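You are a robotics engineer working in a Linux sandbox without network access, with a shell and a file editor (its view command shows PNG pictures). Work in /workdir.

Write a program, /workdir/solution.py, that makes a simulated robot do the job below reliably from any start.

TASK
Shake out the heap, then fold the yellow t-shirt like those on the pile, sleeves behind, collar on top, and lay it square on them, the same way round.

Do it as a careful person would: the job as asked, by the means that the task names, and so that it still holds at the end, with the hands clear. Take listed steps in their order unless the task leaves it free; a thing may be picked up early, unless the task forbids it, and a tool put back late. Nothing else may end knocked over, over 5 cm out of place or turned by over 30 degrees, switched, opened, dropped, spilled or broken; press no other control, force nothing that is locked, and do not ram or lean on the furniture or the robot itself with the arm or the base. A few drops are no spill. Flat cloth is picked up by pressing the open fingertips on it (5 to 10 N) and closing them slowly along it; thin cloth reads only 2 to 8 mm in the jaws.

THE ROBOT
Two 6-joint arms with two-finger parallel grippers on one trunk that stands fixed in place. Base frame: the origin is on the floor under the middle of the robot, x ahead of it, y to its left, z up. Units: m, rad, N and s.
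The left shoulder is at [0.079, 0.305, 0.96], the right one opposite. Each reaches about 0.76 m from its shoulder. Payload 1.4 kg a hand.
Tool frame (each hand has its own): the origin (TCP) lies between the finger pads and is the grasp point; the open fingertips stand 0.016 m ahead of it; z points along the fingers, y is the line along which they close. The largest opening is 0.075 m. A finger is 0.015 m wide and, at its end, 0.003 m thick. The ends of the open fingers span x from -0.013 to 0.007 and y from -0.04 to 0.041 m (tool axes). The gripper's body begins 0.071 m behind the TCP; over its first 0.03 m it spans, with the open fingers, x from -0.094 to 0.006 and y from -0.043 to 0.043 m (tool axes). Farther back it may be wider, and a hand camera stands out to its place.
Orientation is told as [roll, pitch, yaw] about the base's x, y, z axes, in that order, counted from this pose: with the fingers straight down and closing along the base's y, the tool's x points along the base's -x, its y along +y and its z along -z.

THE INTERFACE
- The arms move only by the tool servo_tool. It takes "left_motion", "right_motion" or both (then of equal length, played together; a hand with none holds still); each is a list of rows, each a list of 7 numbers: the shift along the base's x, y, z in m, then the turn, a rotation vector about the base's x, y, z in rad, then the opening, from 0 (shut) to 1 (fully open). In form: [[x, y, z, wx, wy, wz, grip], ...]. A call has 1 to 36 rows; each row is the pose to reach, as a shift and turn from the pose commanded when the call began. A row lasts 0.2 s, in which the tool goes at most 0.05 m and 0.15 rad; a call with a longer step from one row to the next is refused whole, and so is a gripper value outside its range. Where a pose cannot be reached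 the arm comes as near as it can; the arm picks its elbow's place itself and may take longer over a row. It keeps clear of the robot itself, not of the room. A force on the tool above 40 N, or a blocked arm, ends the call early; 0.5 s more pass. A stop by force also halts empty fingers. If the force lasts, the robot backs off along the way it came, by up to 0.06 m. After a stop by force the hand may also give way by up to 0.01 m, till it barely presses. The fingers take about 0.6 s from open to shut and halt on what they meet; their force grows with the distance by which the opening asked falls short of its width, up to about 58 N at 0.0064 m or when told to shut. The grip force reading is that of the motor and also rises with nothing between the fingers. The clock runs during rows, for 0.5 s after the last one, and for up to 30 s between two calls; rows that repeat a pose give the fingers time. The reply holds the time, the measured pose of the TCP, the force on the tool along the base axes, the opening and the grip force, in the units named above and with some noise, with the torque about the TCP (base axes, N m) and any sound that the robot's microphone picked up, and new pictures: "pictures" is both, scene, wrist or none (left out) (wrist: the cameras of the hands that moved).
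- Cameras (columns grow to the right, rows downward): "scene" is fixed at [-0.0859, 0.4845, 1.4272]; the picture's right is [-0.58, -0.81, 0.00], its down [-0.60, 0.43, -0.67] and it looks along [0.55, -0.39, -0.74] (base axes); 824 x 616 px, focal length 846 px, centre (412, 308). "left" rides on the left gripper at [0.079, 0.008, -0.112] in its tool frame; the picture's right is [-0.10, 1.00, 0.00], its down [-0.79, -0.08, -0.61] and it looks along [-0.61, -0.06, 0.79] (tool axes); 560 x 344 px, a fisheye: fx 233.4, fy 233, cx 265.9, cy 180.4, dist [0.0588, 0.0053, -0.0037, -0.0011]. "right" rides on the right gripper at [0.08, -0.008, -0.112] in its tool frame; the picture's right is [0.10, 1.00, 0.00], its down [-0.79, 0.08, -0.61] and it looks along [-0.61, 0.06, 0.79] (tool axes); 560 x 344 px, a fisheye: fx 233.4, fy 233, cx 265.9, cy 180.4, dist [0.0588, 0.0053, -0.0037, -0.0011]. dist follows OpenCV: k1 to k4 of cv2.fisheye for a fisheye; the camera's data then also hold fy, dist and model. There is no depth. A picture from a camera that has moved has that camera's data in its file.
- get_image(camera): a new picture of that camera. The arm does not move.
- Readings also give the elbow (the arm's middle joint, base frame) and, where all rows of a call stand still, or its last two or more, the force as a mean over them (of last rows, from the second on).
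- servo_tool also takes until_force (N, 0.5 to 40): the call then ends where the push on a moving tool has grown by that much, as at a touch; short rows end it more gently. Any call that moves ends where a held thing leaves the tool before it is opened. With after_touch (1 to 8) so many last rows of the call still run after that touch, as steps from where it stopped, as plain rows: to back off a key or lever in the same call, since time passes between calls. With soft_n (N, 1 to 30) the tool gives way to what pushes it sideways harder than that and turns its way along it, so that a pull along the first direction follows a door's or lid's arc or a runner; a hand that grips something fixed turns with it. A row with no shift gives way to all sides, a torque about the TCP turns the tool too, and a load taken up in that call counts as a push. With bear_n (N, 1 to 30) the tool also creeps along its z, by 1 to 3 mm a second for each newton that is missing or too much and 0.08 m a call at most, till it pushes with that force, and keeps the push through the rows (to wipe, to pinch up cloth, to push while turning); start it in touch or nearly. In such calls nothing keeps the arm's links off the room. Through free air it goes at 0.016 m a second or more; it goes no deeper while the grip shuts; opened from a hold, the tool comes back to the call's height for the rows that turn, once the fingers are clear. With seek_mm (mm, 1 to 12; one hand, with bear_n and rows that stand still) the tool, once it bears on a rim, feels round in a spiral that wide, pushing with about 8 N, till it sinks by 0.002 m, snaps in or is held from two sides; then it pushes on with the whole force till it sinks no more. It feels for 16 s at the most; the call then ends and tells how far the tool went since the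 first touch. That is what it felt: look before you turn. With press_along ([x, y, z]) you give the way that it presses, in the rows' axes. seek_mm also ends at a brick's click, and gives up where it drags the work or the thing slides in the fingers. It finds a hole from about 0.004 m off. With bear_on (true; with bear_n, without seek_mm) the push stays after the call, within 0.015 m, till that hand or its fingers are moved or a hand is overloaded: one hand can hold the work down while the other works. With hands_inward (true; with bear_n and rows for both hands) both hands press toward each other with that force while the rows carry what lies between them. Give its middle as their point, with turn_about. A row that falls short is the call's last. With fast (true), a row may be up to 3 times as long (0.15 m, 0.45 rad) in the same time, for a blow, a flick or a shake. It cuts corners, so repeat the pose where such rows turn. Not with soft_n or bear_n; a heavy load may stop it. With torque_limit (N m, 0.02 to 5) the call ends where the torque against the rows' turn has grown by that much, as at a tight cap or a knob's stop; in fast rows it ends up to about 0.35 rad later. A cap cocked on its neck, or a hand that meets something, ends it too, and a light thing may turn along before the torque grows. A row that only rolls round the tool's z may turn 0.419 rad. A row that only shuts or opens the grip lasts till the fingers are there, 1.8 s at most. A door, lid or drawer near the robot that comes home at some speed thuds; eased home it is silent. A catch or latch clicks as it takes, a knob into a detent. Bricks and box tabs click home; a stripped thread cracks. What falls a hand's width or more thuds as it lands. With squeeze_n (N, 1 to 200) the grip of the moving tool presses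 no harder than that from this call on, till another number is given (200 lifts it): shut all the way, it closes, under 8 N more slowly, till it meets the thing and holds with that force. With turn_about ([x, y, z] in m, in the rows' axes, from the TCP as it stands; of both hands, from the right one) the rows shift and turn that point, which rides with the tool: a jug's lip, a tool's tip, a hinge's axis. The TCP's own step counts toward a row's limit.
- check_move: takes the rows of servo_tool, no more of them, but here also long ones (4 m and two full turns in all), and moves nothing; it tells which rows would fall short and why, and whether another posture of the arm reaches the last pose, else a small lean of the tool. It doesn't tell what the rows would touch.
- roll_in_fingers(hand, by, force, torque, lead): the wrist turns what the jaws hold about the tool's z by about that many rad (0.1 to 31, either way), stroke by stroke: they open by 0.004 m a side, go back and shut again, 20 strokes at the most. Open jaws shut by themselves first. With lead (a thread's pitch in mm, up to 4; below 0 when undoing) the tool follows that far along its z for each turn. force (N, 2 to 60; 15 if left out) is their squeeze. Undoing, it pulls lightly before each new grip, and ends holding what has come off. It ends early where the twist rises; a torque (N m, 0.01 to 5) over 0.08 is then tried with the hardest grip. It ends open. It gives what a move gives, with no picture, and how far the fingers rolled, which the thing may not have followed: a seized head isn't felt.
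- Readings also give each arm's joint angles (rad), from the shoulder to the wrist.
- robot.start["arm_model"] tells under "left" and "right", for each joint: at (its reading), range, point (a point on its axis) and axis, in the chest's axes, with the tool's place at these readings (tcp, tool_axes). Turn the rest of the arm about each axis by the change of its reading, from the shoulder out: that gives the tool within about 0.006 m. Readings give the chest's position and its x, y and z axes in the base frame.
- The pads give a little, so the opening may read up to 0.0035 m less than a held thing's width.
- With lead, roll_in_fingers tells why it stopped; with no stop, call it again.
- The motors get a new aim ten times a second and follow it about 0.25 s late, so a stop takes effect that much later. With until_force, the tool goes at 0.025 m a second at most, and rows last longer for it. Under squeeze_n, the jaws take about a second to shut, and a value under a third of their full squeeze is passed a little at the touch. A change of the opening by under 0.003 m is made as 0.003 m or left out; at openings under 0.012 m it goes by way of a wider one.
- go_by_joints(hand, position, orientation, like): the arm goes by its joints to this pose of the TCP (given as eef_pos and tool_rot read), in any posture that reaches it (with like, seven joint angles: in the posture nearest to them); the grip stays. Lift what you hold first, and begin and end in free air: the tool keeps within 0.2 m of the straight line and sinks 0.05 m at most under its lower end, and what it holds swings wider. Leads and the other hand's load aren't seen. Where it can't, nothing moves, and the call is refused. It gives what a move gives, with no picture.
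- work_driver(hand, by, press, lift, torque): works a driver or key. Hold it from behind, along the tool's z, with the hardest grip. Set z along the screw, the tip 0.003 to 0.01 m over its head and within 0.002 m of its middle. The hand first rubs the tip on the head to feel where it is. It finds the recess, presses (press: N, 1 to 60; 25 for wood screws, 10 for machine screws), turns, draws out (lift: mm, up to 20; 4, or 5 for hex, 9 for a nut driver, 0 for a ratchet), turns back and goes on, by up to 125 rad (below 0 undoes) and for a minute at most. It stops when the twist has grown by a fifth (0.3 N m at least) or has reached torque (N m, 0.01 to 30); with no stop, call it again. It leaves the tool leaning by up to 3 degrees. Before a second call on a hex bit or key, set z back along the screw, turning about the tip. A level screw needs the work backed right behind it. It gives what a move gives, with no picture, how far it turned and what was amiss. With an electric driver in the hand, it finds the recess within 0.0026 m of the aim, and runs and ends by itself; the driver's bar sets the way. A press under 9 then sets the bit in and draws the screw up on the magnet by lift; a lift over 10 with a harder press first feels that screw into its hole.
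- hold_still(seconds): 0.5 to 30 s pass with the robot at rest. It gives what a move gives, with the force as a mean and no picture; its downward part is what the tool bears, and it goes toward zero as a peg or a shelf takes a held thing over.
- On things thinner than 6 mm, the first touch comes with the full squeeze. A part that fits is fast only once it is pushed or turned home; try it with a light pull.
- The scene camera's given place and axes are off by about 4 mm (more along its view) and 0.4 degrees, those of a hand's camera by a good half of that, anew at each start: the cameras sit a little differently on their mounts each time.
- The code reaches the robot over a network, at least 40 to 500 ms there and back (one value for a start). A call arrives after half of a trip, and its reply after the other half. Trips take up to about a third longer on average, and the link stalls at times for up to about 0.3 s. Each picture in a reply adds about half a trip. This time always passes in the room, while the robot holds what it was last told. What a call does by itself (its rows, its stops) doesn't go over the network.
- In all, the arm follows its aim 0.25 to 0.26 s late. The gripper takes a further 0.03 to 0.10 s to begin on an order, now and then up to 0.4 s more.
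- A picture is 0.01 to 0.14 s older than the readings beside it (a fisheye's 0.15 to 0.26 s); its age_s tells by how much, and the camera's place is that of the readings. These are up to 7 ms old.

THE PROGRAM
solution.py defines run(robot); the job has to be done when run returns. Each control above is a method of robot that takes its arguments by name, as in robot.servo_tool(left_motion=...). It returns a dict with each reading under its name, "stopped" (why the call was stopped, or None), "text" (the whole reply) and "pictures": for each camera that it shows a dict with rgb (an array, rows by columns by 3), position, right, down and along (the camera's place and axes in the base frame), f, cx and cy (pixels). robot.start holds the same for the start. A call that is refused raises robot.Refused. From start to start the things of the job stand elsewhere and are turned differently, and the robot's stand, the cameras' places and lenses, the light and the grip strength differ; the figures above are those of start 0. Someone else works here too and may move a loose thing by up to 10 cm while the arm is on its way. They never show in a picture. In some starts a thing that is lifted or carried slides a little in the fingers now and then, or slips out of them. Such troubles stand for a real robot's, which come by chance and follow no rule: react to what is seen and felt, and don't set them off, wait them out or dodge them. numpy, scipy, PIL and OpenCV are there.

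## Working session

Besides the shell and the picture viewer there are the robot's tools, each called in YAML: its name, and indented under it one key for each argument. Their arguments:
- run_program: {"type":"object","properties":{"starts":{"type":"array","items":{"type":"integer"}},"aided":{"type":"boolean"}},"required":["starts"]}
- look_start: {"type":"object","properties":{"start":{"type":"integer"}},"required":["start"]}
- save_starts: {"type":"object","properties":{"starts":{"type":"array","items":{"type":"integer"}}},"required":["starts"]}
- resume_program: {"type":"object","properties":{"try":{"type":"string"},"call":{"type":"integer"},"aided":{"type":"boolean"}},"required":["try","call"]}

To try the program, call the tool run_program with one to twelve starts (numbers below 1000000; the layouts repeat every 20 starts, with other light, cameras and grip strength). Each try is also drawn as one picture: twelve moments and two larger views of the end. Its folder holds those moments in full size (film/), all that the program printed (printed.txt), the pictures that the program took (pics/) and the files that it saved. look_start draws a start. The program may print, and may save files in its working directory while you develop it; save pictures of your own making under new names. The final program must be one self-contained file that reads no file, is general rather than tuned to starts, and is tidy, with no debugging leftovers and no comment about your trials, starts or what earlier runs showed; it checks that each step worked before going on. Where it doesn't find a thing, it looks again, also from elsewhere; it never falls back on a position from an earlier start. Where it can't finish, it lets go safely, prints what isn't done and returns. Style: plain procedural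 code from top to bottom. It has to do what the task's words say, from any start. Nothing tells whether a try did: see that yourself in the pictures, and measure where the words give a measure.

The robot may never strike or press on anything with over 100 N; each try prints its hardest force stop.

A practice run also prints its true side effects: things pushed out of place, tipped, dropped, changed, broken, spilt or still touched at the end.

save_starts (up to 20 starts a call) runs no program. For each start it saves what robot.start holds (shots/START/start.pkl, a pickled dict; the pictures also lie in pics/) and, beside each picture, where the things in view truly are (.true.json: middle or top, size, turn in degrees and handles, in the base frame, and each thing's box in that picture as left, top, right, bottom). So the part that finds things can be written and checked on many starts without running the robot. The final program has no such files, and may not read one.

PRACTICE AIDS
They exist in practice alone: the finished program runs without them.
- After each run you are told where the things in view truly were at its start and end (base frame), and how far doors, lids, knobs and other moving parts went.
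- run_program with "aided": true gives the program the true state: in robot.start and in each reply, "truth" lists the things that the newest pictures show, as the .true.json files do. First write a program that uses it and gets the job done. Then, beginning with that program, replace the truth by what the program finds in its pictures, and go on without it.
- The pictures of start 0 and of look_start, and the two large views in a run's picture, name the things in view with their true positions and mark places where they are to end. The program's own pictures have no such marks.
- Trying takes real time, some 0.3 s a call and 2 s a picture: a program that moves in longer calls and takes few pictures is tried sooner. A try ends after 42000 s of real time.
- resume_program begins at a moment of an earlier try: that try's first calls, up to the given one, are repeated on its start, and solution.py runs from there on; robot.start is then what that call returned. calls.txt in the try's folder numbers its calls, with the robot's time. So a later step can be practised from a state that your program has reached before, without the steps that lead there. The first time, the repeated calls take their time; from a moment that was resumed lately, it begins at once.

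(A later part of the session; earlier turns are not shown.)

```bash
cd /workdir; cat dev/m2.py
```

```text
# ---------------------------------------------------------------- seeing

def cells(xy):
    return (np.asarray(xy) - CORNER) / CELL


def disc(radius):
    size = 2 * round(radius / CELL) + 1
    return cv2.getStructuringElement(cv2.MORPH_ELLIPSE, (size, size))


def grown(mask, radius):
    return cv2.dilate(mask.astype(np.uint8), disc(radius)) > 0


def sample(image, points):
    where = cells(points).astype(np.float32)
    return cv2.remap(image.astype(np.float32), where[..., 0], where[..., 1], cv2.INTER_LINEAR)


def project(cam, points, widest=1.08):
    x, y, z = np.moveaxis((points - cam["position"]) @ cam["axes"], -1, 0)
    r = np.hypot(x, y) + 1e-9
    a = np.arctan2(r, z)
    bent = np.where(a < widest, a * np.polyval([*cam["dist"][::-1], 1], a * a), 50) / r
    return np.stack([cam["cx"] + cam["f"] * bent * x, cam["cy"] + cam["fy"] * bent * y], -1)


def picture(hand, tag=""):
    """A new picture from the hand's camera, with the gripper blacked out."""
    reply = S["robot"].get_image(camera=hand)
    keep(hand, tag, reply)  #DEV
    cam = dict(reply["pictures"][hand])
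    p, R = measured(hand)
    cam.update(rgb=np.maximum(cam["rgb"], 1), position=np.array(cam["position"]), tcp=p,
               axes=np.column_stack([cam["right"], cam["down"], cam["along"]]))
    finger = FINGER + [0, S["reply"][hand + "_opening"] / 2, 0]
    for part in (finger, finger * [1, -1, 1], PALM):
        cv2.fillConvexPoly(cam["rgb"], cv2.convexHull(np.int32(project(cam, p + part @ R.T, 3))), (0, 0, 0))
    return cam


def from_above(cam, z, turn=(0, 0, 0)):
    """The picture as a map, if all lay at the height z and the hand were off by turn (camera axes)."""
    points = (np.dstack([GRID, np.full(GRID.shape[:2], z)]) - cam["tcp"]) @ rot(cam["axes"] @ turn) + cam["tcp"]
    pixels = project(cam, points).astype(np.float32)
    top = cv2.remap(cam["rgb"], pixels[..., 0], pixels[..., 1], cv2.INTER_LINEAR)
    return top * ~grown(top.max(-1) == 0, CELL)[..., None]


def colours(top):
    """Masks of the yellow cloth, the bare wood, the blue print and pale things."""
    rgb = cv2.GaussianBlur(top.astype(np.float32), (0, 0), 0.8) + 4
    red, green = np.log(rgb[..., 0] / rgb[..., 1]), np.log(rgb[..., 1] / rgb[..., 2])
    score = green - 2 * red
    lit = (rgb.max(-1) > 28) & (top.max(-1) > 0)
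    warm = lit & (red > 0.14) & (green > 0.18) & (score < 0.15)
    cast, warmth = -0.15, 0.7
    if warm.sum() > 500:
        cast, warmth = np.clip(np.median(score[warm]), -0.35, 0.05), np.median((red + green)[warm])
    sure = lit & (score > cast + 0.45) & (green > 0.6)
    margin = np.clip(0.36 * (np.median(score[sure]) - cast), 0.22, 0.45) if sure.sum() > 100 else 0.35
    yellow = lit & (score > cast + margin) & (green > 0.42) & (red > -0.1)
    blue = lit & (red < -0.2) & (green < 0.25) & (rgb[..., 1] > 50)
    pale = lit & ~blue & (red + green < warmth - 0.33) & (rgb[..., 1] > 70)
    return dict(yellow=yellow, blue=blue, pale=pale, wood=lit & ~yellow & ~pale & (red > 0.14) & (green > 0.18))


def largest(mask):
    """The outline of the mask's largest patch, and the patch with its holes filled."""
    mask = cv2.morphologyEx(mask.astype(np.uint8), cv2.MORPH_OPEN, disc(0.003))
    found = cv2.findContours(mask, cv2.RETR_EXTERNAL, cv2.CHAIN_APPROX_NONE)[0]
    if not found:
        return np.zeros((0, 2)), mask > 0
    best = max(found, key=cv2.contourArea)
    return best[:, 0] * CELL + CORNER, cv2.drawContours(np.zeros_like(mask), [best], -1, 1, -1) > 0


def read_view(cams, z):
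    """A map from pictures of the lookout posture, with the shirt's patch and outline."""
    turn = np.linalg.solve(S["weight"], S["evidence"])
    top = from_above(cams[0], z, turn)
    for cam in cams[1:]:
        top = np.where(top.any(-1, keepdims=True), top, from_above(cam, z, turn))
    view = dict(colours(top), cam=cams[0], z=z, turn=turn, unseen=~top.any(-1), light=top[..., :2].mean(-1))
    view["top"] = top  #DEV
    patch = largest(view["yellow"])[1]
    view["outline"], view["patch"] = largest(view["yellow"] | (view["blue"] & grown(patch, 0.02)))
    return view


def shift_of(view, cam, xy, reach):
    """How far the cloth round xy lies in a close picture from where the view has it, and how well the two agree."""
    close = colours(from_above(cam, view["z"]))
    steps = np.arange(-0.11, 0.111, CELL)
    wider = np.arange(-0.11 - reach, 0.111 + reach, CELL)
    window, area = (np.stack(np.meshgrid(s, s), -1) for s in (steps, wider))
    votes = sample(close["yellow"] | close["blue"], xy + window) - sample(close["wood"], xy + window)
    votes *= np.exp(-0.5 * (norm(window) / 0.05) ** 2).astype(np.float32)
    fit = cv2.matchTemplate(2 * sample(view["patch"], xy + area) - 1, votes, cv2.TM_CCORR)
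    shifts = window[0, 0] - area[:fit.shape[0], :fit.shape[1]]
    best = np.unravel_index(np.argmax(fit - 200 * (norm(shifts) / reach) ** 2), fit.shape)
    return shifts[best], fit[best] / (np.abs(votes).sum() + 1)


def learn(view, xy, shift, doubt):
    """Refines the estimate of how far the hand is really turned in the lookout posture."""
    cam, point = view["cam"], at(xy, view["z"])
    ray = point - cam["position"]
    moves = np.cross(cam["axes"].T, point - cam["tcp"])
    J = (moves - np.outer(moves[:, 2] / ray[2], ray))[:, :2].T
    S["weight"] = S["weight"] + J.T @ J / doubt ** 2
    S["evidence"] = S["evidence"] + J.T @ (shift + J @ view["turn"]) / doubt ** 2


def share(mask, frame, across, along):
    """The part of a rectangle in the frame that the mask covers."""
    return sample(mask, world(np.stack(np.meshgrid(np.linspace(*across, 40), np.linspace(*along, 40)), -1), frame)).mean()


def find_tips(view):
    """The corners and ends of the cloth, sharpest first: place, the way into the cloth, and bluntness."""
    outline, kernel = view["outline"], disc(0.035).astype(np.float32)
    blunt = sample(cv2.filter2D(view["patch"].astype(np.float32), -1, kernel / kernel.sum()), outline[None])[0]
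    cloth = GRID[view["patch"]]
    tips = []
    for i in np.argsort(blunt):
        near = norm(outline - outline[i]) < 0.025
        if (blunt[i] < 0.42 or not tips) and blunt[i] <= blunt[near].min() and all(norm(outline[i] - t[0]) > 0.02 for t in tips):
            tips.append((outline[i], unit(cloth[norm(cloth - outline[i]) < 0.05].mean(0) - outline[i]), blunt[i]))
    return tips


def stitches(view, frame, across):
    """How plainly a dark line of stitches runs along the edge on which the frame stands."""
    strip = world(np.stack(np.meshgrid(np.linspace(*across, 80), np.arange(-0.03, 0.08, 0.001)), -1), frame)
    edge = gaussian_filter1d((1 - sample(view["patch"], strip)[:59]).sum(0), 3).round().astype(int)
    light = np.log(5 + np.take_along_axis(sample(view["light"], strip), edge + np.arange(8, 29)[:, None], 0))
    dark = maximum_filter1d((light[:-8] + light[8:]) / 2 - light[4:-4], 3, axis=0)[1:-1]
    return np.quantile(dark, 0.2, axis=1).max()


def find_hem(view, tips, least):
    """The frame on the middle of the hem that points into the shirt, and the hem's width; or None."""
    best, patch = (least, None), view["patch"]
    for (right, _, blunt_right), (left, _, blunt_left) in itertools.permutations(tips, 2):
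        half = norm(left - right) / 2
        if not 0.115 < half < 0.175:
            continue
        frame = ((left + right) / 2, -left_of(unit(left - right)))
        middle = (0.03 - half, half - 0.03)
        body = share(patch, frame, middle, (0.025, 0.13)) - share(patch, frame, (-half, half), (-0.06, -0.02))
        if body < 0.85:
            continue
        straight = share(patch, frame, middle, (0.003, 0.015)) - share(patch, frame, middle, (-0.015, -0.003))
        beside = max(share(patch, frame, (s * (half + 0.025), s * (half + 0.06)), (-0.03, 0.12)) for s in (1, -1))
        score = (body + 0.3 * straight - 0.6 * beside - 3 * abs(2 * half - SHIRT_WIDTH) - max(blunt_left, blunt_right)
                 + 8 * min(stitches(view, frame, middle), 0.05))
        log("   hem?", right, left, "score %.2f body %.2f straight %.2f beside %.2f width %.3f seam %.3f" % (score, body, straight, beside, 2 * half, stitches(view, frame, middle)))  #DEV
        if score > best[0]:
            best = (score, (frame, 2 * half))
    return best[1]


def square_up(view, frame, sides):
    """Fits the frame to the hem and to the given sides of the shirt."""
    for window in (0.04, 0.025, 0.015):
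        u, w = local(view["outline"], frame).T
        rows, gaps = [[1, 0, 0], [0, 1, 0], [0, 0, 0.5]], [0, 0, 0]
        for i in np.flatnonzero((np.abs(u) < 0.08 + 0.02 * len(sides)) & (np.abs(w) < window)):
            rows.append([0, 1, -u[i]])
            gaps.append(w[i])
        for side in sides:
            for i in np.flatnonzero((np.abs(u - side * SHIRT_WIDTH / 2) < window) & (w > 0.03) & (w < 0.21)):
                rows.append([1, 0, w[i]])
                gaps.append(u[i] - side * SHIRT_WIDTH / 2)
        across, along, turn = np.linalg.lstsq(np.array(rows), np.array(gaps), rcond=None)[0]
        frame = (world([across, along], frame), heading(bearing(frame[1]) + turn))
    return frame


def follow(before, frame, view, side):
    """Finds a frame of an earlier view again, by the part of the outline that a fold on this side leaves alone."""
    def window(margin):
        return np.stack(np.meshgrid(np.arange(-140 - margin, 141 + margin), np.arange(-135 - margin, 136 + margin)), -1) * CELL

    centre = np.array([0, SHIRT_LENGTH / 2])
    middle = (world(centre, frame), frame[1])
    rim = grown(before["patch"], 0.02) & grown(~before["patch"], 0.02)
    votes = sample((2.0 * before["patch"] - 1) * rim, world(window(0), middle)) * (side * window(0)[..., 0] < 0.06)
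    best = (0.6, None)
    for way in heading(bearing(frame[1]) + np.radians(np.arange(-15, 15.1, 1))):
        fit = cv2.matchTemplate(2 * sample(view["patch"], world(window(55), (middle[0], way))) - 1, votes, cv2.TM_CCORR)
        row, column = np.unravel_index(fit.argmax(), fit.shape)
        if fit.max() / np.abs(votes).sum() > best[0]:
            origin = world((np.array([column, row]) - 55) * CELL - centre, (middle[0], way))
            best = (fit.max() / np.abs(votes).sum(), (origin, way))
    log("FOLLOW", best)  #DEV
    if not best[1]:
        raise Trouble("the shirt has lost its shape")
    return best[1]


def outermost(view, frame, side, along):
    """The point of the outline that lies farthest out on one side, within a stretch of the frame."""
    u, w = local(view["outline"], frame).T
    inside = (w > along[0]) & (w < along[1])
    if not inside.any():
        raise Trouble("the shirt is not where it lay")
    far = np.max(side * u[inside])
    return np.array([side * far, np.median(w[inside & (side * u > far - 0.005)])])


def ends_at(view, frame, across):
    """Where the cloth begins and ends along the frame, on a line parallel to it."""
    u, w = local(view["outline"], frame).T
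    w = w[np.abs(u - across) < 0.008]
    if not len(w):
        raise Trouble("the shirt is not where it lay")
    return w.min(), w.max()


def print_of(view, cloth):
    """The middle and the area of the blue print that lies on the given cloth."""
    count, labels, stats, middles = cv2.connectedComponentsWithStats(view["blue"].astype(np.uint8))
    for i in 1 + np.argsort(-stats[1:, cv2.CC_STAT_AREA])[:6]:
        blob = labels == i
        if cloth[grown(blob, 0.016) & ~grown(blob, 0.008)].mean() > 0.6:
            return middles[i] * CELL + CORNER, stats[i, cv2.CC_STAT_AREA] * CELL ** 2
    return None, 0.0


def fit_folded(votes, guesses, reach):
    """The frame, near one of the guesses, of the folded shirt's rectangle that takes in the most votes."""
    steps = np.arange(-0.13 - reach, 0.13 + reach, CELL)
    window = np.stack(np.meshgrid(steps, steps), -1)
    size = tuple(2 * round(s / 2 / CELL) + 1 for s in (FOLDED_WIDTH, FOLDED_LENGTH))
    best = None
    for guess in guesses:
        score = cv2.GaussianBlur(cv2.blur(sample(votes, world(window, guess)), size), (0, 0), 3)
        score -= 0.01 * (norm(window) / reach) ** 2 + (norm(window) > reach)
        i = np.unravel_index(score.argmax(), score.shape)
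        if best is None or score[i] > best[0]:
            best = (score[i], (world(window[i], guess), guess[1]))
    return best


def find_folded(view, colour):
    """The frame on the middle of a folded shirt of that colour that points to its collar; or None."""
    spot, area = print_of(view, view[colour])
    if area < 0.001:
        return None
    votes = (view[colour] | view["blue"]) * 1.0 - view["wood"]
    ways = heading(np.radians(np.arange(0, 360, 6)))
    _, frame = fit_folded(votes, [(spot + PRINT_OFFSET * way, way) for way in ways], 0.02)
    ways = heading(bearing(frame[1]) + np.radians(np.arange(-6, 6.1, 0.5)))
    score, frame = fit_folded(votes, [(frame[0], way) for way in ways], 0.03)
    log("FOLDED", colour, frame, "score %.2f print" % score, local(spot, frame), area)  #DEV
    return frame if score > 0.6 else None
```

```bash
cd /workdir; cat dev/devlog.py; cat dev/m3.py
```

```text
def keep(hand, tag, r):  #DEV
    for t in r.get("truth") or []:  #DEV
        if t["name"].startswith("yellow"): S["truth"] = t  #DEV
        if "white" in t["name"]: S["true pile"] = t  #DEV
    S["n"] = S.get("n", 0) + 1  #DEV
    r = {**S["reply"], **r}  #DEV
    d = dict(hand=hand, cam=r["pictures"][hand], truth=r.get("truth"), tag=tag, t=r["t"], eps=np.linalg.solve(S["weight"], S["evidence"]), weight=S["weight"], evidence=S["evidence"], pile=S.get("true pile"), frame=S.get("frame"))  #DEV
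    if hand != "scene": d.update(pose=measured(hand), q=r[hand + "_joint angles"], opening=r[hand + "_opening"])  #DEV
    pickle.dump(d, open("shot_%03d_%03d_%s_%s.pkl" % (S["n"], int(r["t"]), hand, tag), "wb"))  #DEV
    t = S.get("truth", {})  #DEV
    if tag not in ("hover", "shut"): log("SNAP", S["n"], tag, hand, t.get("own_corners"), t.get("neck"), t.get("lies_open"), t.get("top_z"))  #DEV
#DEV
#DEV
def snap(hand, tag):  #DEV
    keep(hand, tag, S["robot"].get_image(camera=hand))  #DEV
#DEV
#DEV
# ---------------------------------------------------------------- looking and handling

def parking():
    return {"right": swing("right", pose_at("right", np.array([0.38, -0.23, 0.98]), 0.3), 0.1)}


def look(spin, tag=""):
    """A picture from the left arm's lookout posture, turned by spin, with the right arm out of the way."""
    play({"left": swing("left", forward("left", LOOKOUT + [spin, 0, 0, 0, 0, 0]), 0.1), **parking()}, rest=2)
    return picture("left", tag)


def spin_for(xy):
    return float(np.clip(azimuth("left", xy) + 0.25, 0, 2.1))


def overview(tag, z=TABLE_Z + 0.004, spin=0.0):
    """A map with the whole shirt on it, from as many sides as that takes."""
    cams = []
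    for extra in (0, 0.4, -0.35, 0.9, 1.6):
        cams.append(look(min(spin + extra, 2.3), tag if not cams else "more"))
        view = read_view(cams, z)
        found = view["patch"].sum() * CELL ** 2 > 0.01
        if found and (len(cams) > 2 or not (grown(view["patch"], 0.006) & view["unseen"]).any()):
            return view
    raise Trouble("the shirt is not to be seen")


def ground(xy):
    return PILE_Z if S["pile"] and off_pile(xy, S["pile"]) < 0.01 else TABLE_Z


def press_and_close(stances, opening):
    """Presses the open fingertips on the cloth with about 8 N and closes them along it."""
    rows, grip = {}, opening / WIDEST
    for h, (p, R, _) in stances.items():
        high, near, deep = ((p + z * UP, R) for z in (0.032, 0.012, 0.008 * norm(R[:2, 2]) - 0.007))
        rows[h] = swing(h, high, grip) + line(high, near, grip, 0.021) + line(near, deep, grip, 0.007)
    play(rows, pressing=True)
    for _ in range(4):
        lack = {h: 8 - S["reply"][h + "_force"][2] for h in stances}
        rows = {h: [(S["origin"][h][0] - np.clip(lack[h] / 1200, -0.008, 0.006) * UP, R, grip)]
                for h, (_, R, _) in stances.items() if abs(lack[h]) > 3}
        if not rows:
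            break
        play(rows, pressing=True)
    play({h: [(S["origin"][h][0] + at(axis, 0) * opening / 2 * slid, R, grip * (1 - shut))
              for slid, shut in ((0.5, 0.25), (0.75, 0.5), (1, 0.75), (1, 1))]
          for h, (_, R, axis) in stances.items()}, pressing=True)


def pinch(view, grasps, opening=0.04, bite=0.022, lean=0.0, rolls=None, doubt=0.01):
    """grasps: hand -> (a point on the cloth's edge, the way into the cloth)."""
    grip = opening / WIDEST
    middle = np.mean([edge for edge, _ in grasps.values()], 0)
    shifts = {h: np.zeros(2) for h in grasps}
    rolls = dict(rolls or {h: 0 for h in grasps})

    def stance_of(h, deeper=0.0, dip=0.09):
        edge, way = grasps[h]
        spot = edge + shifts[h] + (bite + deeper) * way
        found = stance(h, spot, way, opening, ground(spot), lean * unit(middle - edge), rolls[h], dip)
        if not found:
            raise Trouble("the shirt's edge is out of reach")
        rolls[h] = wrap(split(found[1])[0] - azimuth(h, spot))
        return found

    rows = {}
    for h in grasps:
        pose = stance_of(h)[:2]
        high = lifted(h, pose, 0.11)
        rows[h] = swing(h, high, grip) + line(high, lifted(h, pose, 0.06), grip, 0.03)
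        log("PINCH", h, grasps[h], split(pose[1]), "r %.3f" % norm(pose[0][:2] - BASE[h][:2]))  #DEV
    play(rows, rest=1)
    for h, (edge, _) in grasps.items():
        shifts[h], agreement = shift_of(view, picture(h, "hover"), edge, 0.08)
        log("shift", h, shifts[h], "agree %.2f" % agreement)  #DEV
        if norm(shifts[h]) > 0.025:
            play({h: swing(h, lifted(h, stance_of(h)[:2], 0.06), grip)}, rest=2)
            shifts[h], agreement = shift_of(view, picture(h, "hover"), edge, 0.08)
            log("shift again", h, shifts[h], "agree %.2f" % agreement)  #DEV
        if agreement < 0.5:
            raise Trouble("the shirt is not where it lay")
        learn(view, edge, shifts[h], doubt if h == "left" else 2 * doubt)
    log("eps", np.linalg.solve(S["weight"], S["evidence"]))  #DEV
    empty = list(grasps)
    for deeper, dip in ((0, 0.09), (0.006, 0.16), (0.012, 0.02)):
        press_and_close({h: stance_of(h, deeper, dip) for h in empty}, opening)
        empty = [h for h in empty if not holds(h)]
        if not empty:
            return
        log("EMPTY", empty)  #DEV
        for h in empty: snap(h, "empty")  #DEV
        play({h: line(S["origin"][h], lifted(h, measured(h), 0.04), grip, least=3) for h in empty})
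    stances = {h: stance_of(h, 0.006, 0.04) for h in empty}  #DEV
    play({h: line(measured(h), (p - 0.008 * R[:, 2], R), grip, 0.025, least=3) for h, (p, R, _) in stances.items()})  #DEV
    play({h: [(p + 0.004 * R[:, 2] + at(axis, 0) * opening / 2 * slid, R, grip * (1 - shut)) for slid, shut in ((0, 0), (0, 0), (0, 0), (0.5, 0.25), (0.75, 0.5), (1, 0.75), (1, 1))] for h, (p, R, axis) in stances.items()}, bear_n=5)  #DEV
    log("BEAR", [holds(h) for h in empty])  #DEV
    if all(map(holds, empty)): return  #DEV
    raise Trouble("the fingers got no hold on the shirt")


def release(hands, away=(0, 0), opening=0.035):
    rows, grip = {}, opening / WIDEST
    for h in hands:
        p, R = S["origin"][h]
        out = pose_at(h, p - (0.025 + 0.04 * norm(R[:2, 2])) * R[:, 2] + at(away, 0), *split(R))
        rows[h] = [(p + k * 0.001 * UP, R, grip) for k in (1, 2, 3)]
        rows[h] += line(rows[h][-1], out, grip, 0.02) + line(out, lifted(h, out, 0.08), grip)
    play(rows)


def let_go():
    """Puts down what the hands still hold, well on the table, and takes them up from it."""
    for _ in range(3):
        try:
            high = [h for h in HANDS if holds(h) and fingertips(h)[2] > ground(fingertips(h)[:2]) + 0.07]
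            if high:
                middle = np.mean([measured(h)[0] for h in high], 0)
                move = at([0.44, 0.28 if "left" in high else 0.15], middle[2]) - middle
                plans = {}
                for h in high:
                    p = measured(h)[0] + move
                    low = at(p, TABLE_Z + 0.05)
                    plans[h] = ([p], pose_at(h, low, turned_yaw(h, low, 0)))
                carry(plans)
            busy = [h for h in HANDS if S["grip"][h] == 0 or fingertips(h)[2] < TABLE_Z + 0.09]
            if busy:
                release(busy)
            return
        except Trouble as trouble:
            print("While letting go:", trouble)
    play({h: [(*S["origin"][h], 0.5)] * 3 for h in HANDS})


def lay(tops, ends):
    """Lifts the shirt to the tops, shakes it there and draws it out over the table to the ends."""
    hands = list(tops)

    def yaw_for(h, places):
        if len(hands) == 1:
            return 0.0
        now = measured("left")[0] - measured("right")[0]
        return turned_yaw(h, places[h], wrap(bearing(places["left"] - places["right"]) - bearing(now)))

    drag = np.mean([ends[h] - tops[h][:2] for h in hands], 0)
    high = {h: pose_at(h, tops[h], yaw_for(h, tops)) for h in hands}
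    low = {h: pose_at(h, at(ends[h], TABLE_Z + 0.032), yaw_for(h, ends), -0.5 * unit(drag)) for h in hands}
    carry({h: ([measured(h)[0] + 0.1 * UP], high[h]) for h in hands})
    jerk = at(0.06 * unit(drag), -0.1)
    move_held({h: [(p + k * jerk, R, 0) for k in (1, 1, 0, 0, 1, 1, 0, 0, 0)] for h, (p, R) in high.items()}, fast=True)
    snap("scene", "hang")  #DEV
    carry({h: ([at(tops[h], TABLE_Z + 0.028 + 0.9 * norm(drag))], low[h]) for h in hands})
    return unit(drag)


def both(middle, across, span):
    """Places for the two hands, span apart on a line in the direction across."""
    reach = np.zeros(len(middle))
    reach[:2] = span / 2 * heading(across)
    return {"left": middle + reach, "right": middle - reach}


def turn_over(hands, way, steps, lean, step):
    """Carries the held edge through steps of distance along way and height; the fingers end leaning back."""
    plans = {}
    for h in hands:
        R, tip = measured(h)[1], fingertips(h)
        yaw, tilt = split(R)
        kept = tilt - (tilt @ way) * way if len(hands) > 1 else np.zeros(2)
        tips = [tip + at(gone * way, height) for gone, height in steps]
        R_end = pose_at(h, tips[-1] + 0.016 * UP, yaw, kept - lean * way)[1]
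        points = [p - 0.016 * unit(R[:, 2] + (R_end - R)[:, 2] * (k + 1) / len(tips)) for k, p in enumerate(tips)]
        plans[h] = (points[:-1], pose_at(h, points[-1], yaw, split(R_end)[1]))
    carry(plans, step)
```

```bash
cd /workdir; cat dev/m4.py
```

```text
# ---------------------------------------------------------------- shaking out

def share_out(first, second):
    """Gives each of two grasps to the hand that can take it without the arms meeting; or None."""
    best = (0.05, None)
    for grasps in (dict(left=first, right=second), dict(left=second, right=first)):
        across = unit(grasps["left"][0] - grasps["right"][0])
        found = {h: stance(h, edge + 0.022 * way + 0.008 * heading(azimuth(h, edge)), way, 0.04, TABLE_Z, -0.15 * side * across)
                 for (h, (edge, way)), side in zip(grasps.items(), (1, -1))}
        if all(found.values()) and across[1] > 0:
            gap = clearance({h: v[:2] for h, v in found.items()})
            log("   room", gap)  #DEV
            if gap > best[0]:
                best = (gap, grasps)
    return best[1]


def nearest(tips, xy):
    return min(tips, key=lambda tip: norm(tip[0] - xy))[:2]


def lay_by_tip(view, tips, held, tried):
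    """Hangs the shirt from one tip and draws it out in a strip, which has its farthest corner for its other end."""
    held = np.array(held if held else [view["outline"].mean(0)])

    def cost(tip):
        edge, _, blunt = tip
        awkward = abs(norm(edge - BASE["left"][:2]) - 0.38) > 0.17
        return blunt - 0.5 * norm(held - edge).min() + 0.2 * awkward + sum(norm(xy - edge) < 0.04 for xy in tried)

    tips = [(edge, way) for edge, way, _ in sorted(tips, key=cost)
            if stance("left", edge + 0.022 * way, way, 0.04, ground(edge))]
    if not tips:
        raise Trouble("the shirt is out of reach")
    tried.append(tips[0][0])
    pinch(view, {"left": tips[0]}, doubt=0.02)
    tried.clear()
    way = lay({"left": np.array([0.42, 0.6, 1.34])}, {"left": np.array([0.42, 0.07])})
    held = [fingertips("left")[:2]]
    release(["left"], 0.015 * way)
    return held


def take_pair(view, grasps, ends):
    """Pinches with both hands, their wrists set against the turn that they will make on the way to the ends."""
    turn = wrap(bearing(ends["left"] - ends["right"]) - bearing(grasps["left"][0] - grasps["right"][0]))
    rolls = {h: (azimuth(h, ends[h]) - azimuth(h, grasps[h][0]) - turn) / 2 for h in HANDS}
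    pinch(view, grasps, lean=0.15, rolls=rolls)
    return norm(fingertips("left") - fingertips("right"))


def lay_by_pair(view, grasps, end):
    """Hangs the shirt from two tips and lays it away from the robot, so that what hung down lies near."""
    top, end = np.array([0.26, 0.3, 1.21]), np.array(end)
    span = min(take_pair(view, grasps, both(end, 1.31, 0.45)) - 0.005, 0.46)
    way = lay(both(top, 1.31, span), both(end, 1.31, span))
    held = [fingertips(h)[:2] for h in HANDS]
    release(HANDS, 0.015 * way)
    return held


def lay_by_hem(view, grasps):
    """Hangs the shirt from its hem and lays it flat toward the robot."""
    top, end, span = np.array([0.67, 0.19, 1.23]), np.array([0.272, 0.305]), SHIRT_WIDTH - 0.035
    span = min(take_pair(view, grasps, both(end, 1.29, span)) + 0.04, span)
    way = lay(both(top, 1.29, span), both(end, 1.29, span))
    held = [fingertips(h)[:2] for h in HANDS]
    release(HANDS, 0.015 * way)
    return held


def change_hands(view, grasps):
    """Lays the hem down so that each hand can take the corner that the other one had."""
    top, end, span = np.array([0.33, 0.43, 1.2]), np.array([0.39, 0.3]), SHIRT_WIDTH - 0.035
    span = min(take_pair(view, grasps, both(end, 1.05, span)) + 0.02, span)
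    way = lay(both(top, 1.1, span), both(end, 1.05, span))
    pivot = fingertips("right")[:2]
    release(["right"], 0.015 * way)
    play(parking())
    arc = [at(pivot + (span - 0.01) * heading(a), TABLE_Z + 0.035) for a in np.linspace(1.05, -0.8, 7)[1:]]
    carry({"left": (arc[:-1], pose_at("left", arc[-1], turned_yaw("left", arc[-1], -1.85)))}, 0.035)
    held = [pivot, fingertips("left")[:2]]
    release(["left"], 0.015 * unit(arc[-1] - arc[-2])[:2])
    return held


def edge_near(view, xy, way):
    """A grasp on the edge that lies just behind xy."""
    u, w = local(view["outline"], (xy - 0.02 * way, way)).T
    return view["outline"][np.argmin(np.hypot(2 * u, w))], way


def lies_flat(view, frame, tries):
    patch = view["patch"]
    body = share(patch, frame, (-0.14, 0.14), (0.008, 0.36))
    corner = min(share(patch, frame, (s * 0.125, s * 0.145), (0.005, 0.025)) for s in (1, -1))
    length = min(ends_at(view, frame, s * 0.075)[1] for s in (1, -1))
    sleeve = min(share(patch, frame, (s * 0.165, s * 0.215), (0.22, 0.42)) for s in (1, -1))
    log("FLAT? body %.3f corner %.2f length %.3f sleeve %.2f" % (body, corner, length, sleeve), frame)  #DEV
    return body > 0.99 and corner > 0.7 and length > SHIRT_LENGTH - 0.03 and sleeve > (0.08 if tries < 3 else 0.02)


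def choose_pair(tips, held, last):
    """Grasps at the two ends of a strip; or at the point that hung lowest and the held tip farthest from it."""
    if last == "tip":
        far = max(tips, key=lambda tip: norm(tip[0] - held[0]))[:2]
        near = nearest(tips, held[0])
        log("   strip", norm(far[0] - near[0]))  #DEV
        return share_out(far, near) if norm(far[0] - near[0]) > 0.43 else None
    depths = [abs(local(tip[0], (held[0], unit(held[1] - held[0])))[0]) for tip in tips]
    peak = tips[np.argmax(depths)][:2]
    far = nearest(tips, max(held, key=lambda xy: norm(xy - peak[0])))
    log("   peak", max(depths), peak, far)  #DEV
    return share_out(peak, far) if max(depths) > 0.17 else None


def shake_out():
    """Lifts, shakes and lays the shirt until it lies flat on its front, hem near. Gives the view and the hem's frame."""
    moves, held, tried = [], [], []
    for _ in range(25):
        if S["reply"]["t"] > S["limit"]: raise SystemError("time cap")  #DEV
        last, hems = moves[-1] if moves else None, sum(move not in ("tip", "pair") for move in moves)
        try:
            view = overview("after_%s" % last)
            tips = find_tips(view)
            hem = find_hem(view, tips, 0.66 if last == "hem" else 0.8)
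            printed = print_of(view, view["yellow"])[1]
            log("STATE", last, "hem", hem, "print", printed)  #DEV
            grasps, move = None, "hem"
            if last == "change":
                grasps = share_out(*(edge_near(view, xy, left_of(unit(held[1] - held[0]))) for xy in held))
            elif hem:
                frame, width = hem
                squared = square_up(view, frame, (1, -1))
                if last == "hem" and printed < 0.0003 and lies_flat(view, squared, hems):
                    return view, squared
                corners = [(world([u, ends_at(view, frame, u)[0]], frame), frame[1])
                           for u in (width / 2 - 0.02, 0.02 - width / 2)]
                grasps = share_out(*corners) if hems < 5 else None
                if grasps and (printed > 0.002) != (grasps["right"] is corners[0]):
                    move = "change"
            if not grasps and (moves[-2:] == ["tip", "tip"] or last == "pair" and moves.count("pair") < 4):
                grasps, move = choose_pair(tips, held, last), "pair"
            if not grasps:
                move, moves = "tip", moves if last == "tip" else []
            log("MOVE", move)  #DEV
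            if move == "tip":
                held = lay_by_tip(view, tips, held, tried)
            elif move == "pair":
                held = lay_by_pair(view, grasps, (0.56, 0.19) if last == "tip" else (0.6, 0.21))
            else:
                held = lay_by_hem(view, grasps) if move == "hem" else change_hands(view, grasps)
            moves.append(move)
        except Trouble as trouble:
            print("While shaking out:", trouble)
            log("TROUBLE", trouble)  #DEV
            let_go()
            moves += ["failed"] * 2
    raise Trouble("the shirt would not lie flat")


# ---------------------------------------------------------------- folding

def fold_in(view, frame, side, point, to_along):
    """Turns a point of the shirt's edge over onto its back, so that the side comes to the width of the pile."""
    inward = -side * left_of(frame[1])
    pinch(view, {"left": (world(point, frame), inward)})
    move = max(2 * (abs(point[0]) - 0.1005), 0.06) * inward + (to_along - point[1]) * frame[1]
    steps = [(norm(move) * (1 - math.cos(a)) / 2, 0.4 * norm(move) * math.sin(a) + 0.016 * a / np.pi)
             for a in np.linspace(0, np.pi, 7)[1:]]
    turn_over(["left"], unit(move), steps, 0.6, 0.03)
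    release(["left"], 0.01 * inward)


def fold_side(view, frame, side):
    """Folds one side onto the back: the hem's corner, the sleeve, then whatever still sticks out."""
    flat = (view, frame)
    level = np.clip(outermost(view, frame, side, (0.22, 0.44))[1], 0.29, 0.35)
    for _ in range(6):
        corner, sleeve, widest = (outermost(view, frame, side, along) for along in ((0.012, 0.035), (0.2, 0.44), (0.02, 0.44)))
        log("WIDTHS", side, np.array([side * outermost(view, frame, side, (w - 0.01, w + 0.01))[0] for w in (0.025, 0.1, 0.2, 0.3, 0.37)]), "corner", corner, "sleeve", sleeve, "widest", widest)  #DEV
        if side * corner[0] > 0.125:
            point, to_along = np.array([corner[0], 0.028]), 0.043
            log("MOVE corner", side, point)  #DEV
        elif side * sleeve[0] > 0.16:
            point, to_along = sleeve, level + 0.01
            log("MOVE sleeve", side, point)  #DEV
        elif side * widest[0] > 0.125:
            point, to_along = widest, widest[1]
            log("MOVE tuck", side, point)  #DEV
        else:
            return view, frame
        try:
            fold_in(view, frame, side, point, to_along)
        except Trouble as trouble:
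            print("While folding a side:", trouble)
            log("TROUBLE", trouble)  #DEV
            let_go()
        view = overview("side")
        frame = follow(*flat, view, side)
        S["frame"] = frame  #DEV
    raise Trouble("a side would not stay folded")


def near_corners(view, frame):
    """Grasps for both hands at the near end of the narrow shirt."""
    start = ends_at(view, frame, 0)[0]
    sides = np.array([outermost(view, frame, s, (start, start + 0.05))[0] for s in (1, -1)])
    half = np.clip((sides[0] - sides[1]) / 2 - 0.02, 0.068, 0.08)
    return {h: (world([u, ends_at(view, frame, u)[0]], frame), frame[1])
            for h, u in zip(HANDS, sides.mean() + np.array([half, -half]))}


def fold_in_half(view, frame):
    """Folds the hem onto the shoulders. Lifting it first draws the shirt nearer."""
    log("MOVE half")  #DEV
    pinch(view, near_corners(view, frame), bite=0.026, lean=0.3)
    turn_over(HANDS, frame[1], [(0, 0.15), (0.08, 0.15), (0.16, 0.13), (0.215, 0.075), (0.245, 0.022)], 0.3, 0.04)
    release(HANDS, 0.01 * frame[1])
    view = overview("half", TABLE_Z + 0.015)
    places = local(view["outline"], frame)
    size = np.ptp(places, axis=0)
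    log("HALF", size, places.min(0), places.max(0))  #DEV
    if np.any(np.abs(size - [FOLDED_WIDTH, FOLDED_LENGTH]) > 0.06):
        raise Trouble("the fold came out askew")
    return view, (world(places.min(0) + [size[0] / 2, 0], frame), frame[1])


def turn_face_up(view, frame):
    """Lifts the folded shirt by its fold and lays it down on its other side."""
    log("MOVE flip")  #DEV
    pinch(view, near_corners(view, frame), opening=0.05, bite=0.03, lean=0.3, doubt=0.02)
    now = {h: measured(h) for h in HANDS}
    across = (now["left"][0] - now["right"][0])[:2]
    up, down = {}, {}
    for h, side in zip(HANDS, (1, -1)):
        y = 0.24 + side * (norm(across) / 2 + 0.002)
        yaw = split(now[h][1])[0] + np.pi / 2 - bearing(across)
        up[h] = ([now[h][0] + at(0.05 * frame[1], 0.13), now[h][0] + at(0.03 * frame[1], 0.23)],
                 pose_at(h, np.array([0.27, y, 0.99]), yaw, (0, -0.3 * side)))
        down[h] = ([np.array([0.35, y, 0.92])], pose_at(h, np.array([0.5, y, 0.775]), yaw, (-0.4, -0.3 * side)))
    carry(up, 0.04)
    carry(down, 0.03)
    release(HANDS, (0.015, 0), 0.04)


# ---------------------------------------------------------------- stacking

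def pile_in(cam):
    return find_folded(read_view([cam], PILE_Z - 0.01), "pale")


def find_pile():
    """Finds the pile from above, then measures its place from close by. Gives the picture from above."""
    for spin in (1.7, 2.1, 1.3, 0.9, 1.7):
        cam = look(spin, "pile")
        pile = pile_in(cam)
        if pile and abs(spin - spin_for(pile[0])) > 0.3:
            cam = look(spin_for(pile[0]), "pile")
            pile = pile_in(cam)
        if not pile:
            continue
        hover = pose_at("left", at(pile[0] - 0.04 * pile[1], PILE_Z + 0.08), bearing(pile[1]) + np.pi / 2)
        play({"left": swing("left", hover, 0.1)}, rest=2)
        close = colours(from_above(picture("left", "pileclose"), PILE_Z - 0.008))
        score, S["pile"] = fit_folded((close["pale"] | close["blue"]) * 1.0 - close["wood"], [pile], 0.04)
        log("PILE", pile, "close", S["pile"], score, "true", S.get("true pile"))  #DEV
        if score > 0.3:
            return cam
    raise Trouble("the pile is not to be seen")


def tow_path(start, way, pile):
    """The fingers' path and heading that bring the shirt, trailing behind them, round and straight onto the pile."""
    trail, count = 0.15, 60
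    first = bearing(way)
    last = first + 2 + wrap(bearing(-pile[1]) - first - 2)
    goal = pile[0] - (FOLDED_LENGTH / 2 - 0.012) * pile[1]

    def unroll(x):
        angles = np.interp(np.linspace(0, 1, count), np.linspace(0, 1, len(x) + 1), [first, *x[1:], last])
        ways = heading(angles)
        tail = start - trail * way + (np.cumsum(ways, 0) - way) * x[0] / (count - 1)
        return tail + trail * ways, angles, np.linspace(x[0], 0, count)

    def faults(x):
        path, angles, left = unroll(x)
        flank = path - 0.05 * heading(angles) + 0.11 * left_of(heading(angles))
        return np.concatenate([
            200 * (path[-1] - goal), [x[0]],
            0.3 * np.diff(angles) / math.sqrt(x[0] / count),
            (angles - last) * np.interp(left, [0.08, 0.18, 0.28], [5, 1, 0]),
            40 * np.maximum(norm(path - BASE["left"][:2]) - 0.63, 0),
            20 * np.maximum(0.03 - off_pile(flank, pile), 0) * np.interp(left, [0.25, 0.35], [0, 1])])

    guess = [1.3 * norm(goal - start) + 0.1, *np.linspace(first, last, 16)[1:-1]]
    return unroll(least_squares(faults, guess, bounds=([0.02] + [-np.inf] * 14, np.inf)).x)


def tow(path, angles, left, pile):
    """Draws the held shirt along the path, low over the table and lifted over the pile's edge."""
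    heights = np.minimum(np.interp(off_pile(path, pile), [0, 0.04, 0.07, 0.1], [0.83, 0.815, 0.775, 0.752]),
                         np.interp(left, [0, 0.08, 0.15], [0.818, 0.822, 0.83]))
    poses = [S["origin"]["left"]]
    yaws = split(poses[0][1])[0] + angles - angles[0]
    for xy, yaw, z, rest in list(zip(path, yaws, heights, left))[1:]:
        lean = 0.7 * split(poses[-1][1])[1]
        p, R = pose_at("left", at(xy, z + 0.016), yaw, lean, 0.01 * (z < 0.78))
        if rest < 0.04 and norm(split(R)[1]) > 0.35:
            break
        poses.append((p - 0.016 * (UP + R[:, 2]), R))
    log("TOW poses", len(poses), [np.round(norm(split(R)[1]), 1) for _, R in poses[::4]], poses[-1])  #DEV
    climb = max(1, int(np.argmax(heights > 0.76)))
    if climb > 1:
        move_held(into_rows({"left": poses[:climb]}, 0, 0.03))
        snap("left", "foot")  #DEV
    move_held(into_rows({"left": poses[climb - 1:]}, 0, 0.02))
    snap("left", "towed")  #DEV


def stack():
    """Draws the folded shirt by its fold onto the pile and checks how it lies there."""
    above = find_pile()
    view = overview("flipped", TABLE_Z + 0.015)
    folded = find_folded(view, "yellow")
    if not folded:
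        raise Trouble("the folded shirt does not show its front")
    log("MOVE tow")  #DEV
    edge = world([0, ends_at(view, folded, 0)[0]], folded)
    pinch(view, {"left": (edge, folded[1])}, opening=0.05, bite=0.03, rolls={"left": -1.5}, doubt=0.02)
    tow(*tow_path(fingertips("left")[:2], -folded[1], S["pile"]), S["pile"])
    release(["left"], -0.005 * S["pile"][1], 0.04)
    pile = pile_in(above)
    view = read_view([look(spin_for(pile[0]), "final")], PILE_Z + 0.012)
    folded = find_folded(view, "yellow")
    log("FINAL", folded and (local(folded[0], pile), wrap(bearing(folded[1]) - bearing(pile[1]))), S.get("truth"), S.get("true pile"))  #DEV
    for w, turn in ((-0.07, 0), (0.0, 0), (0.065, 0)):  #DEV
        hover = pose_at("left", at(world([0, w], S["pile"]), PILE_Z + 0.09), bearing(pile[1]) + (0 if w > -0.05 else np.pi / 2))  #DEV
        low = (hover[0] - 0.06 * UP, hover[1])  #DEV
        if not allowed("left", *low): continue  #DEV
        play({"left": swing("left", hover, 0.9) + line(hover, low, 0.9, 0.02)}, rest=1, pressing=True)  #DEV
        play({"left": line(S["origin"]["left"], hover, 0.9, 0.03)})  #DEV
        snap("left", "pat")  #DEV
    look(spin_for(pile[0]), "patted")  #DEV


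def run(robot):
    S.update(robot=robot, reply=robot.start, grip={h: 1.0 for h in HANDS}, pile=None,
             weight=np.eye(3) / 0.05 ** 2, evidence=np.zeros(3))
    S["origin"] = {h: measured(h) for h in HANDS}
    S["limit"] = 230  #DEV
    for _ in range(1):
        try:
            view, frame = shake_out()
            for side in (1, -1):
                view, frame = fold_side(view, frame, side)
            turn_face_up(*fold_in_half(view, frame))
            stack()
            return
        except Trouble as trouble:
            print("Starting over:", trouble)
            log("TROUBLE", trouble)  #DEV
            let_go()
        except Exception as e:  #DEV
            import traceback  #DEV
            log(traceback.format_exc())  #DEV
            print(repr(e))  #DEV
            return  #DEV
    print("The shirt is not folded and stacked.")
```

```bash
cd /workdir; ls runs | tail -14; cat dev/shapes.py; ls runs/021_*/shot*after_pair.pkl | wc -l; python3 dev/shapes.py 5 0.6 runs/021_*/shot*after_pair.pkl
```

```text
020_start5
020_start9
021_start12
021_start13
021_start14
021_start15
021_start16
021_start17
021_start18
021_start19
021_start20
021_start21
021_start22
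021_start23
import sys; sys.path.insert(0,'/workdir/dev')
from lib2 import *
m=load('m1','m2',quiet='-v' not in sys.argv); ims=[]
args=[a for a in sys.argv[1:] if a!='-v']
cols,scale=int(args[0]),float(args[1]); fs=args[2:]
for f in fs:
    d=shot(f); cam=cam_of(m,d); v=m.read_view([cam],0.744)
    im=v['top'][...,::-1].copy()
    if len(v['outline']):
        m.log(name(f))
        tips=m.find_tips(v); hem=m.find_hem(v,tips,0.8)
        for p,w,b in tips: cv2.line(im,px(p),px(p-0.02*w),(255,255,255),1)
        if hem:
            fr=m.square_up(v,hem[0],(1,-1)); box(m,im,fr,0.155,0,0.425,(0,0,255))
    t=truth_of(d); 
    if t:
        for i,k in enumerate(t['own_corners']+[t['neck']]): cv2.circle(im,px(k),2,(0,0,255),-1)
    im=crop(im,0.12,0.82,-0.12,0.68,scale)
    if t:
        for i,k in enumerate(t['own_corners']+[t['neck']]): cv2.putText(im,'0123N'[i],(int((0.68-k[1])/0.002*scale)+3,int((0.82-k[0])/0.002*scale)),0,0.4,(255,0,0),1)
    ims.append(im)
cv2.imwrite('/workdir/view/a.png',mont(ims,cols,None,[name(f) for f in fs]))
23
```

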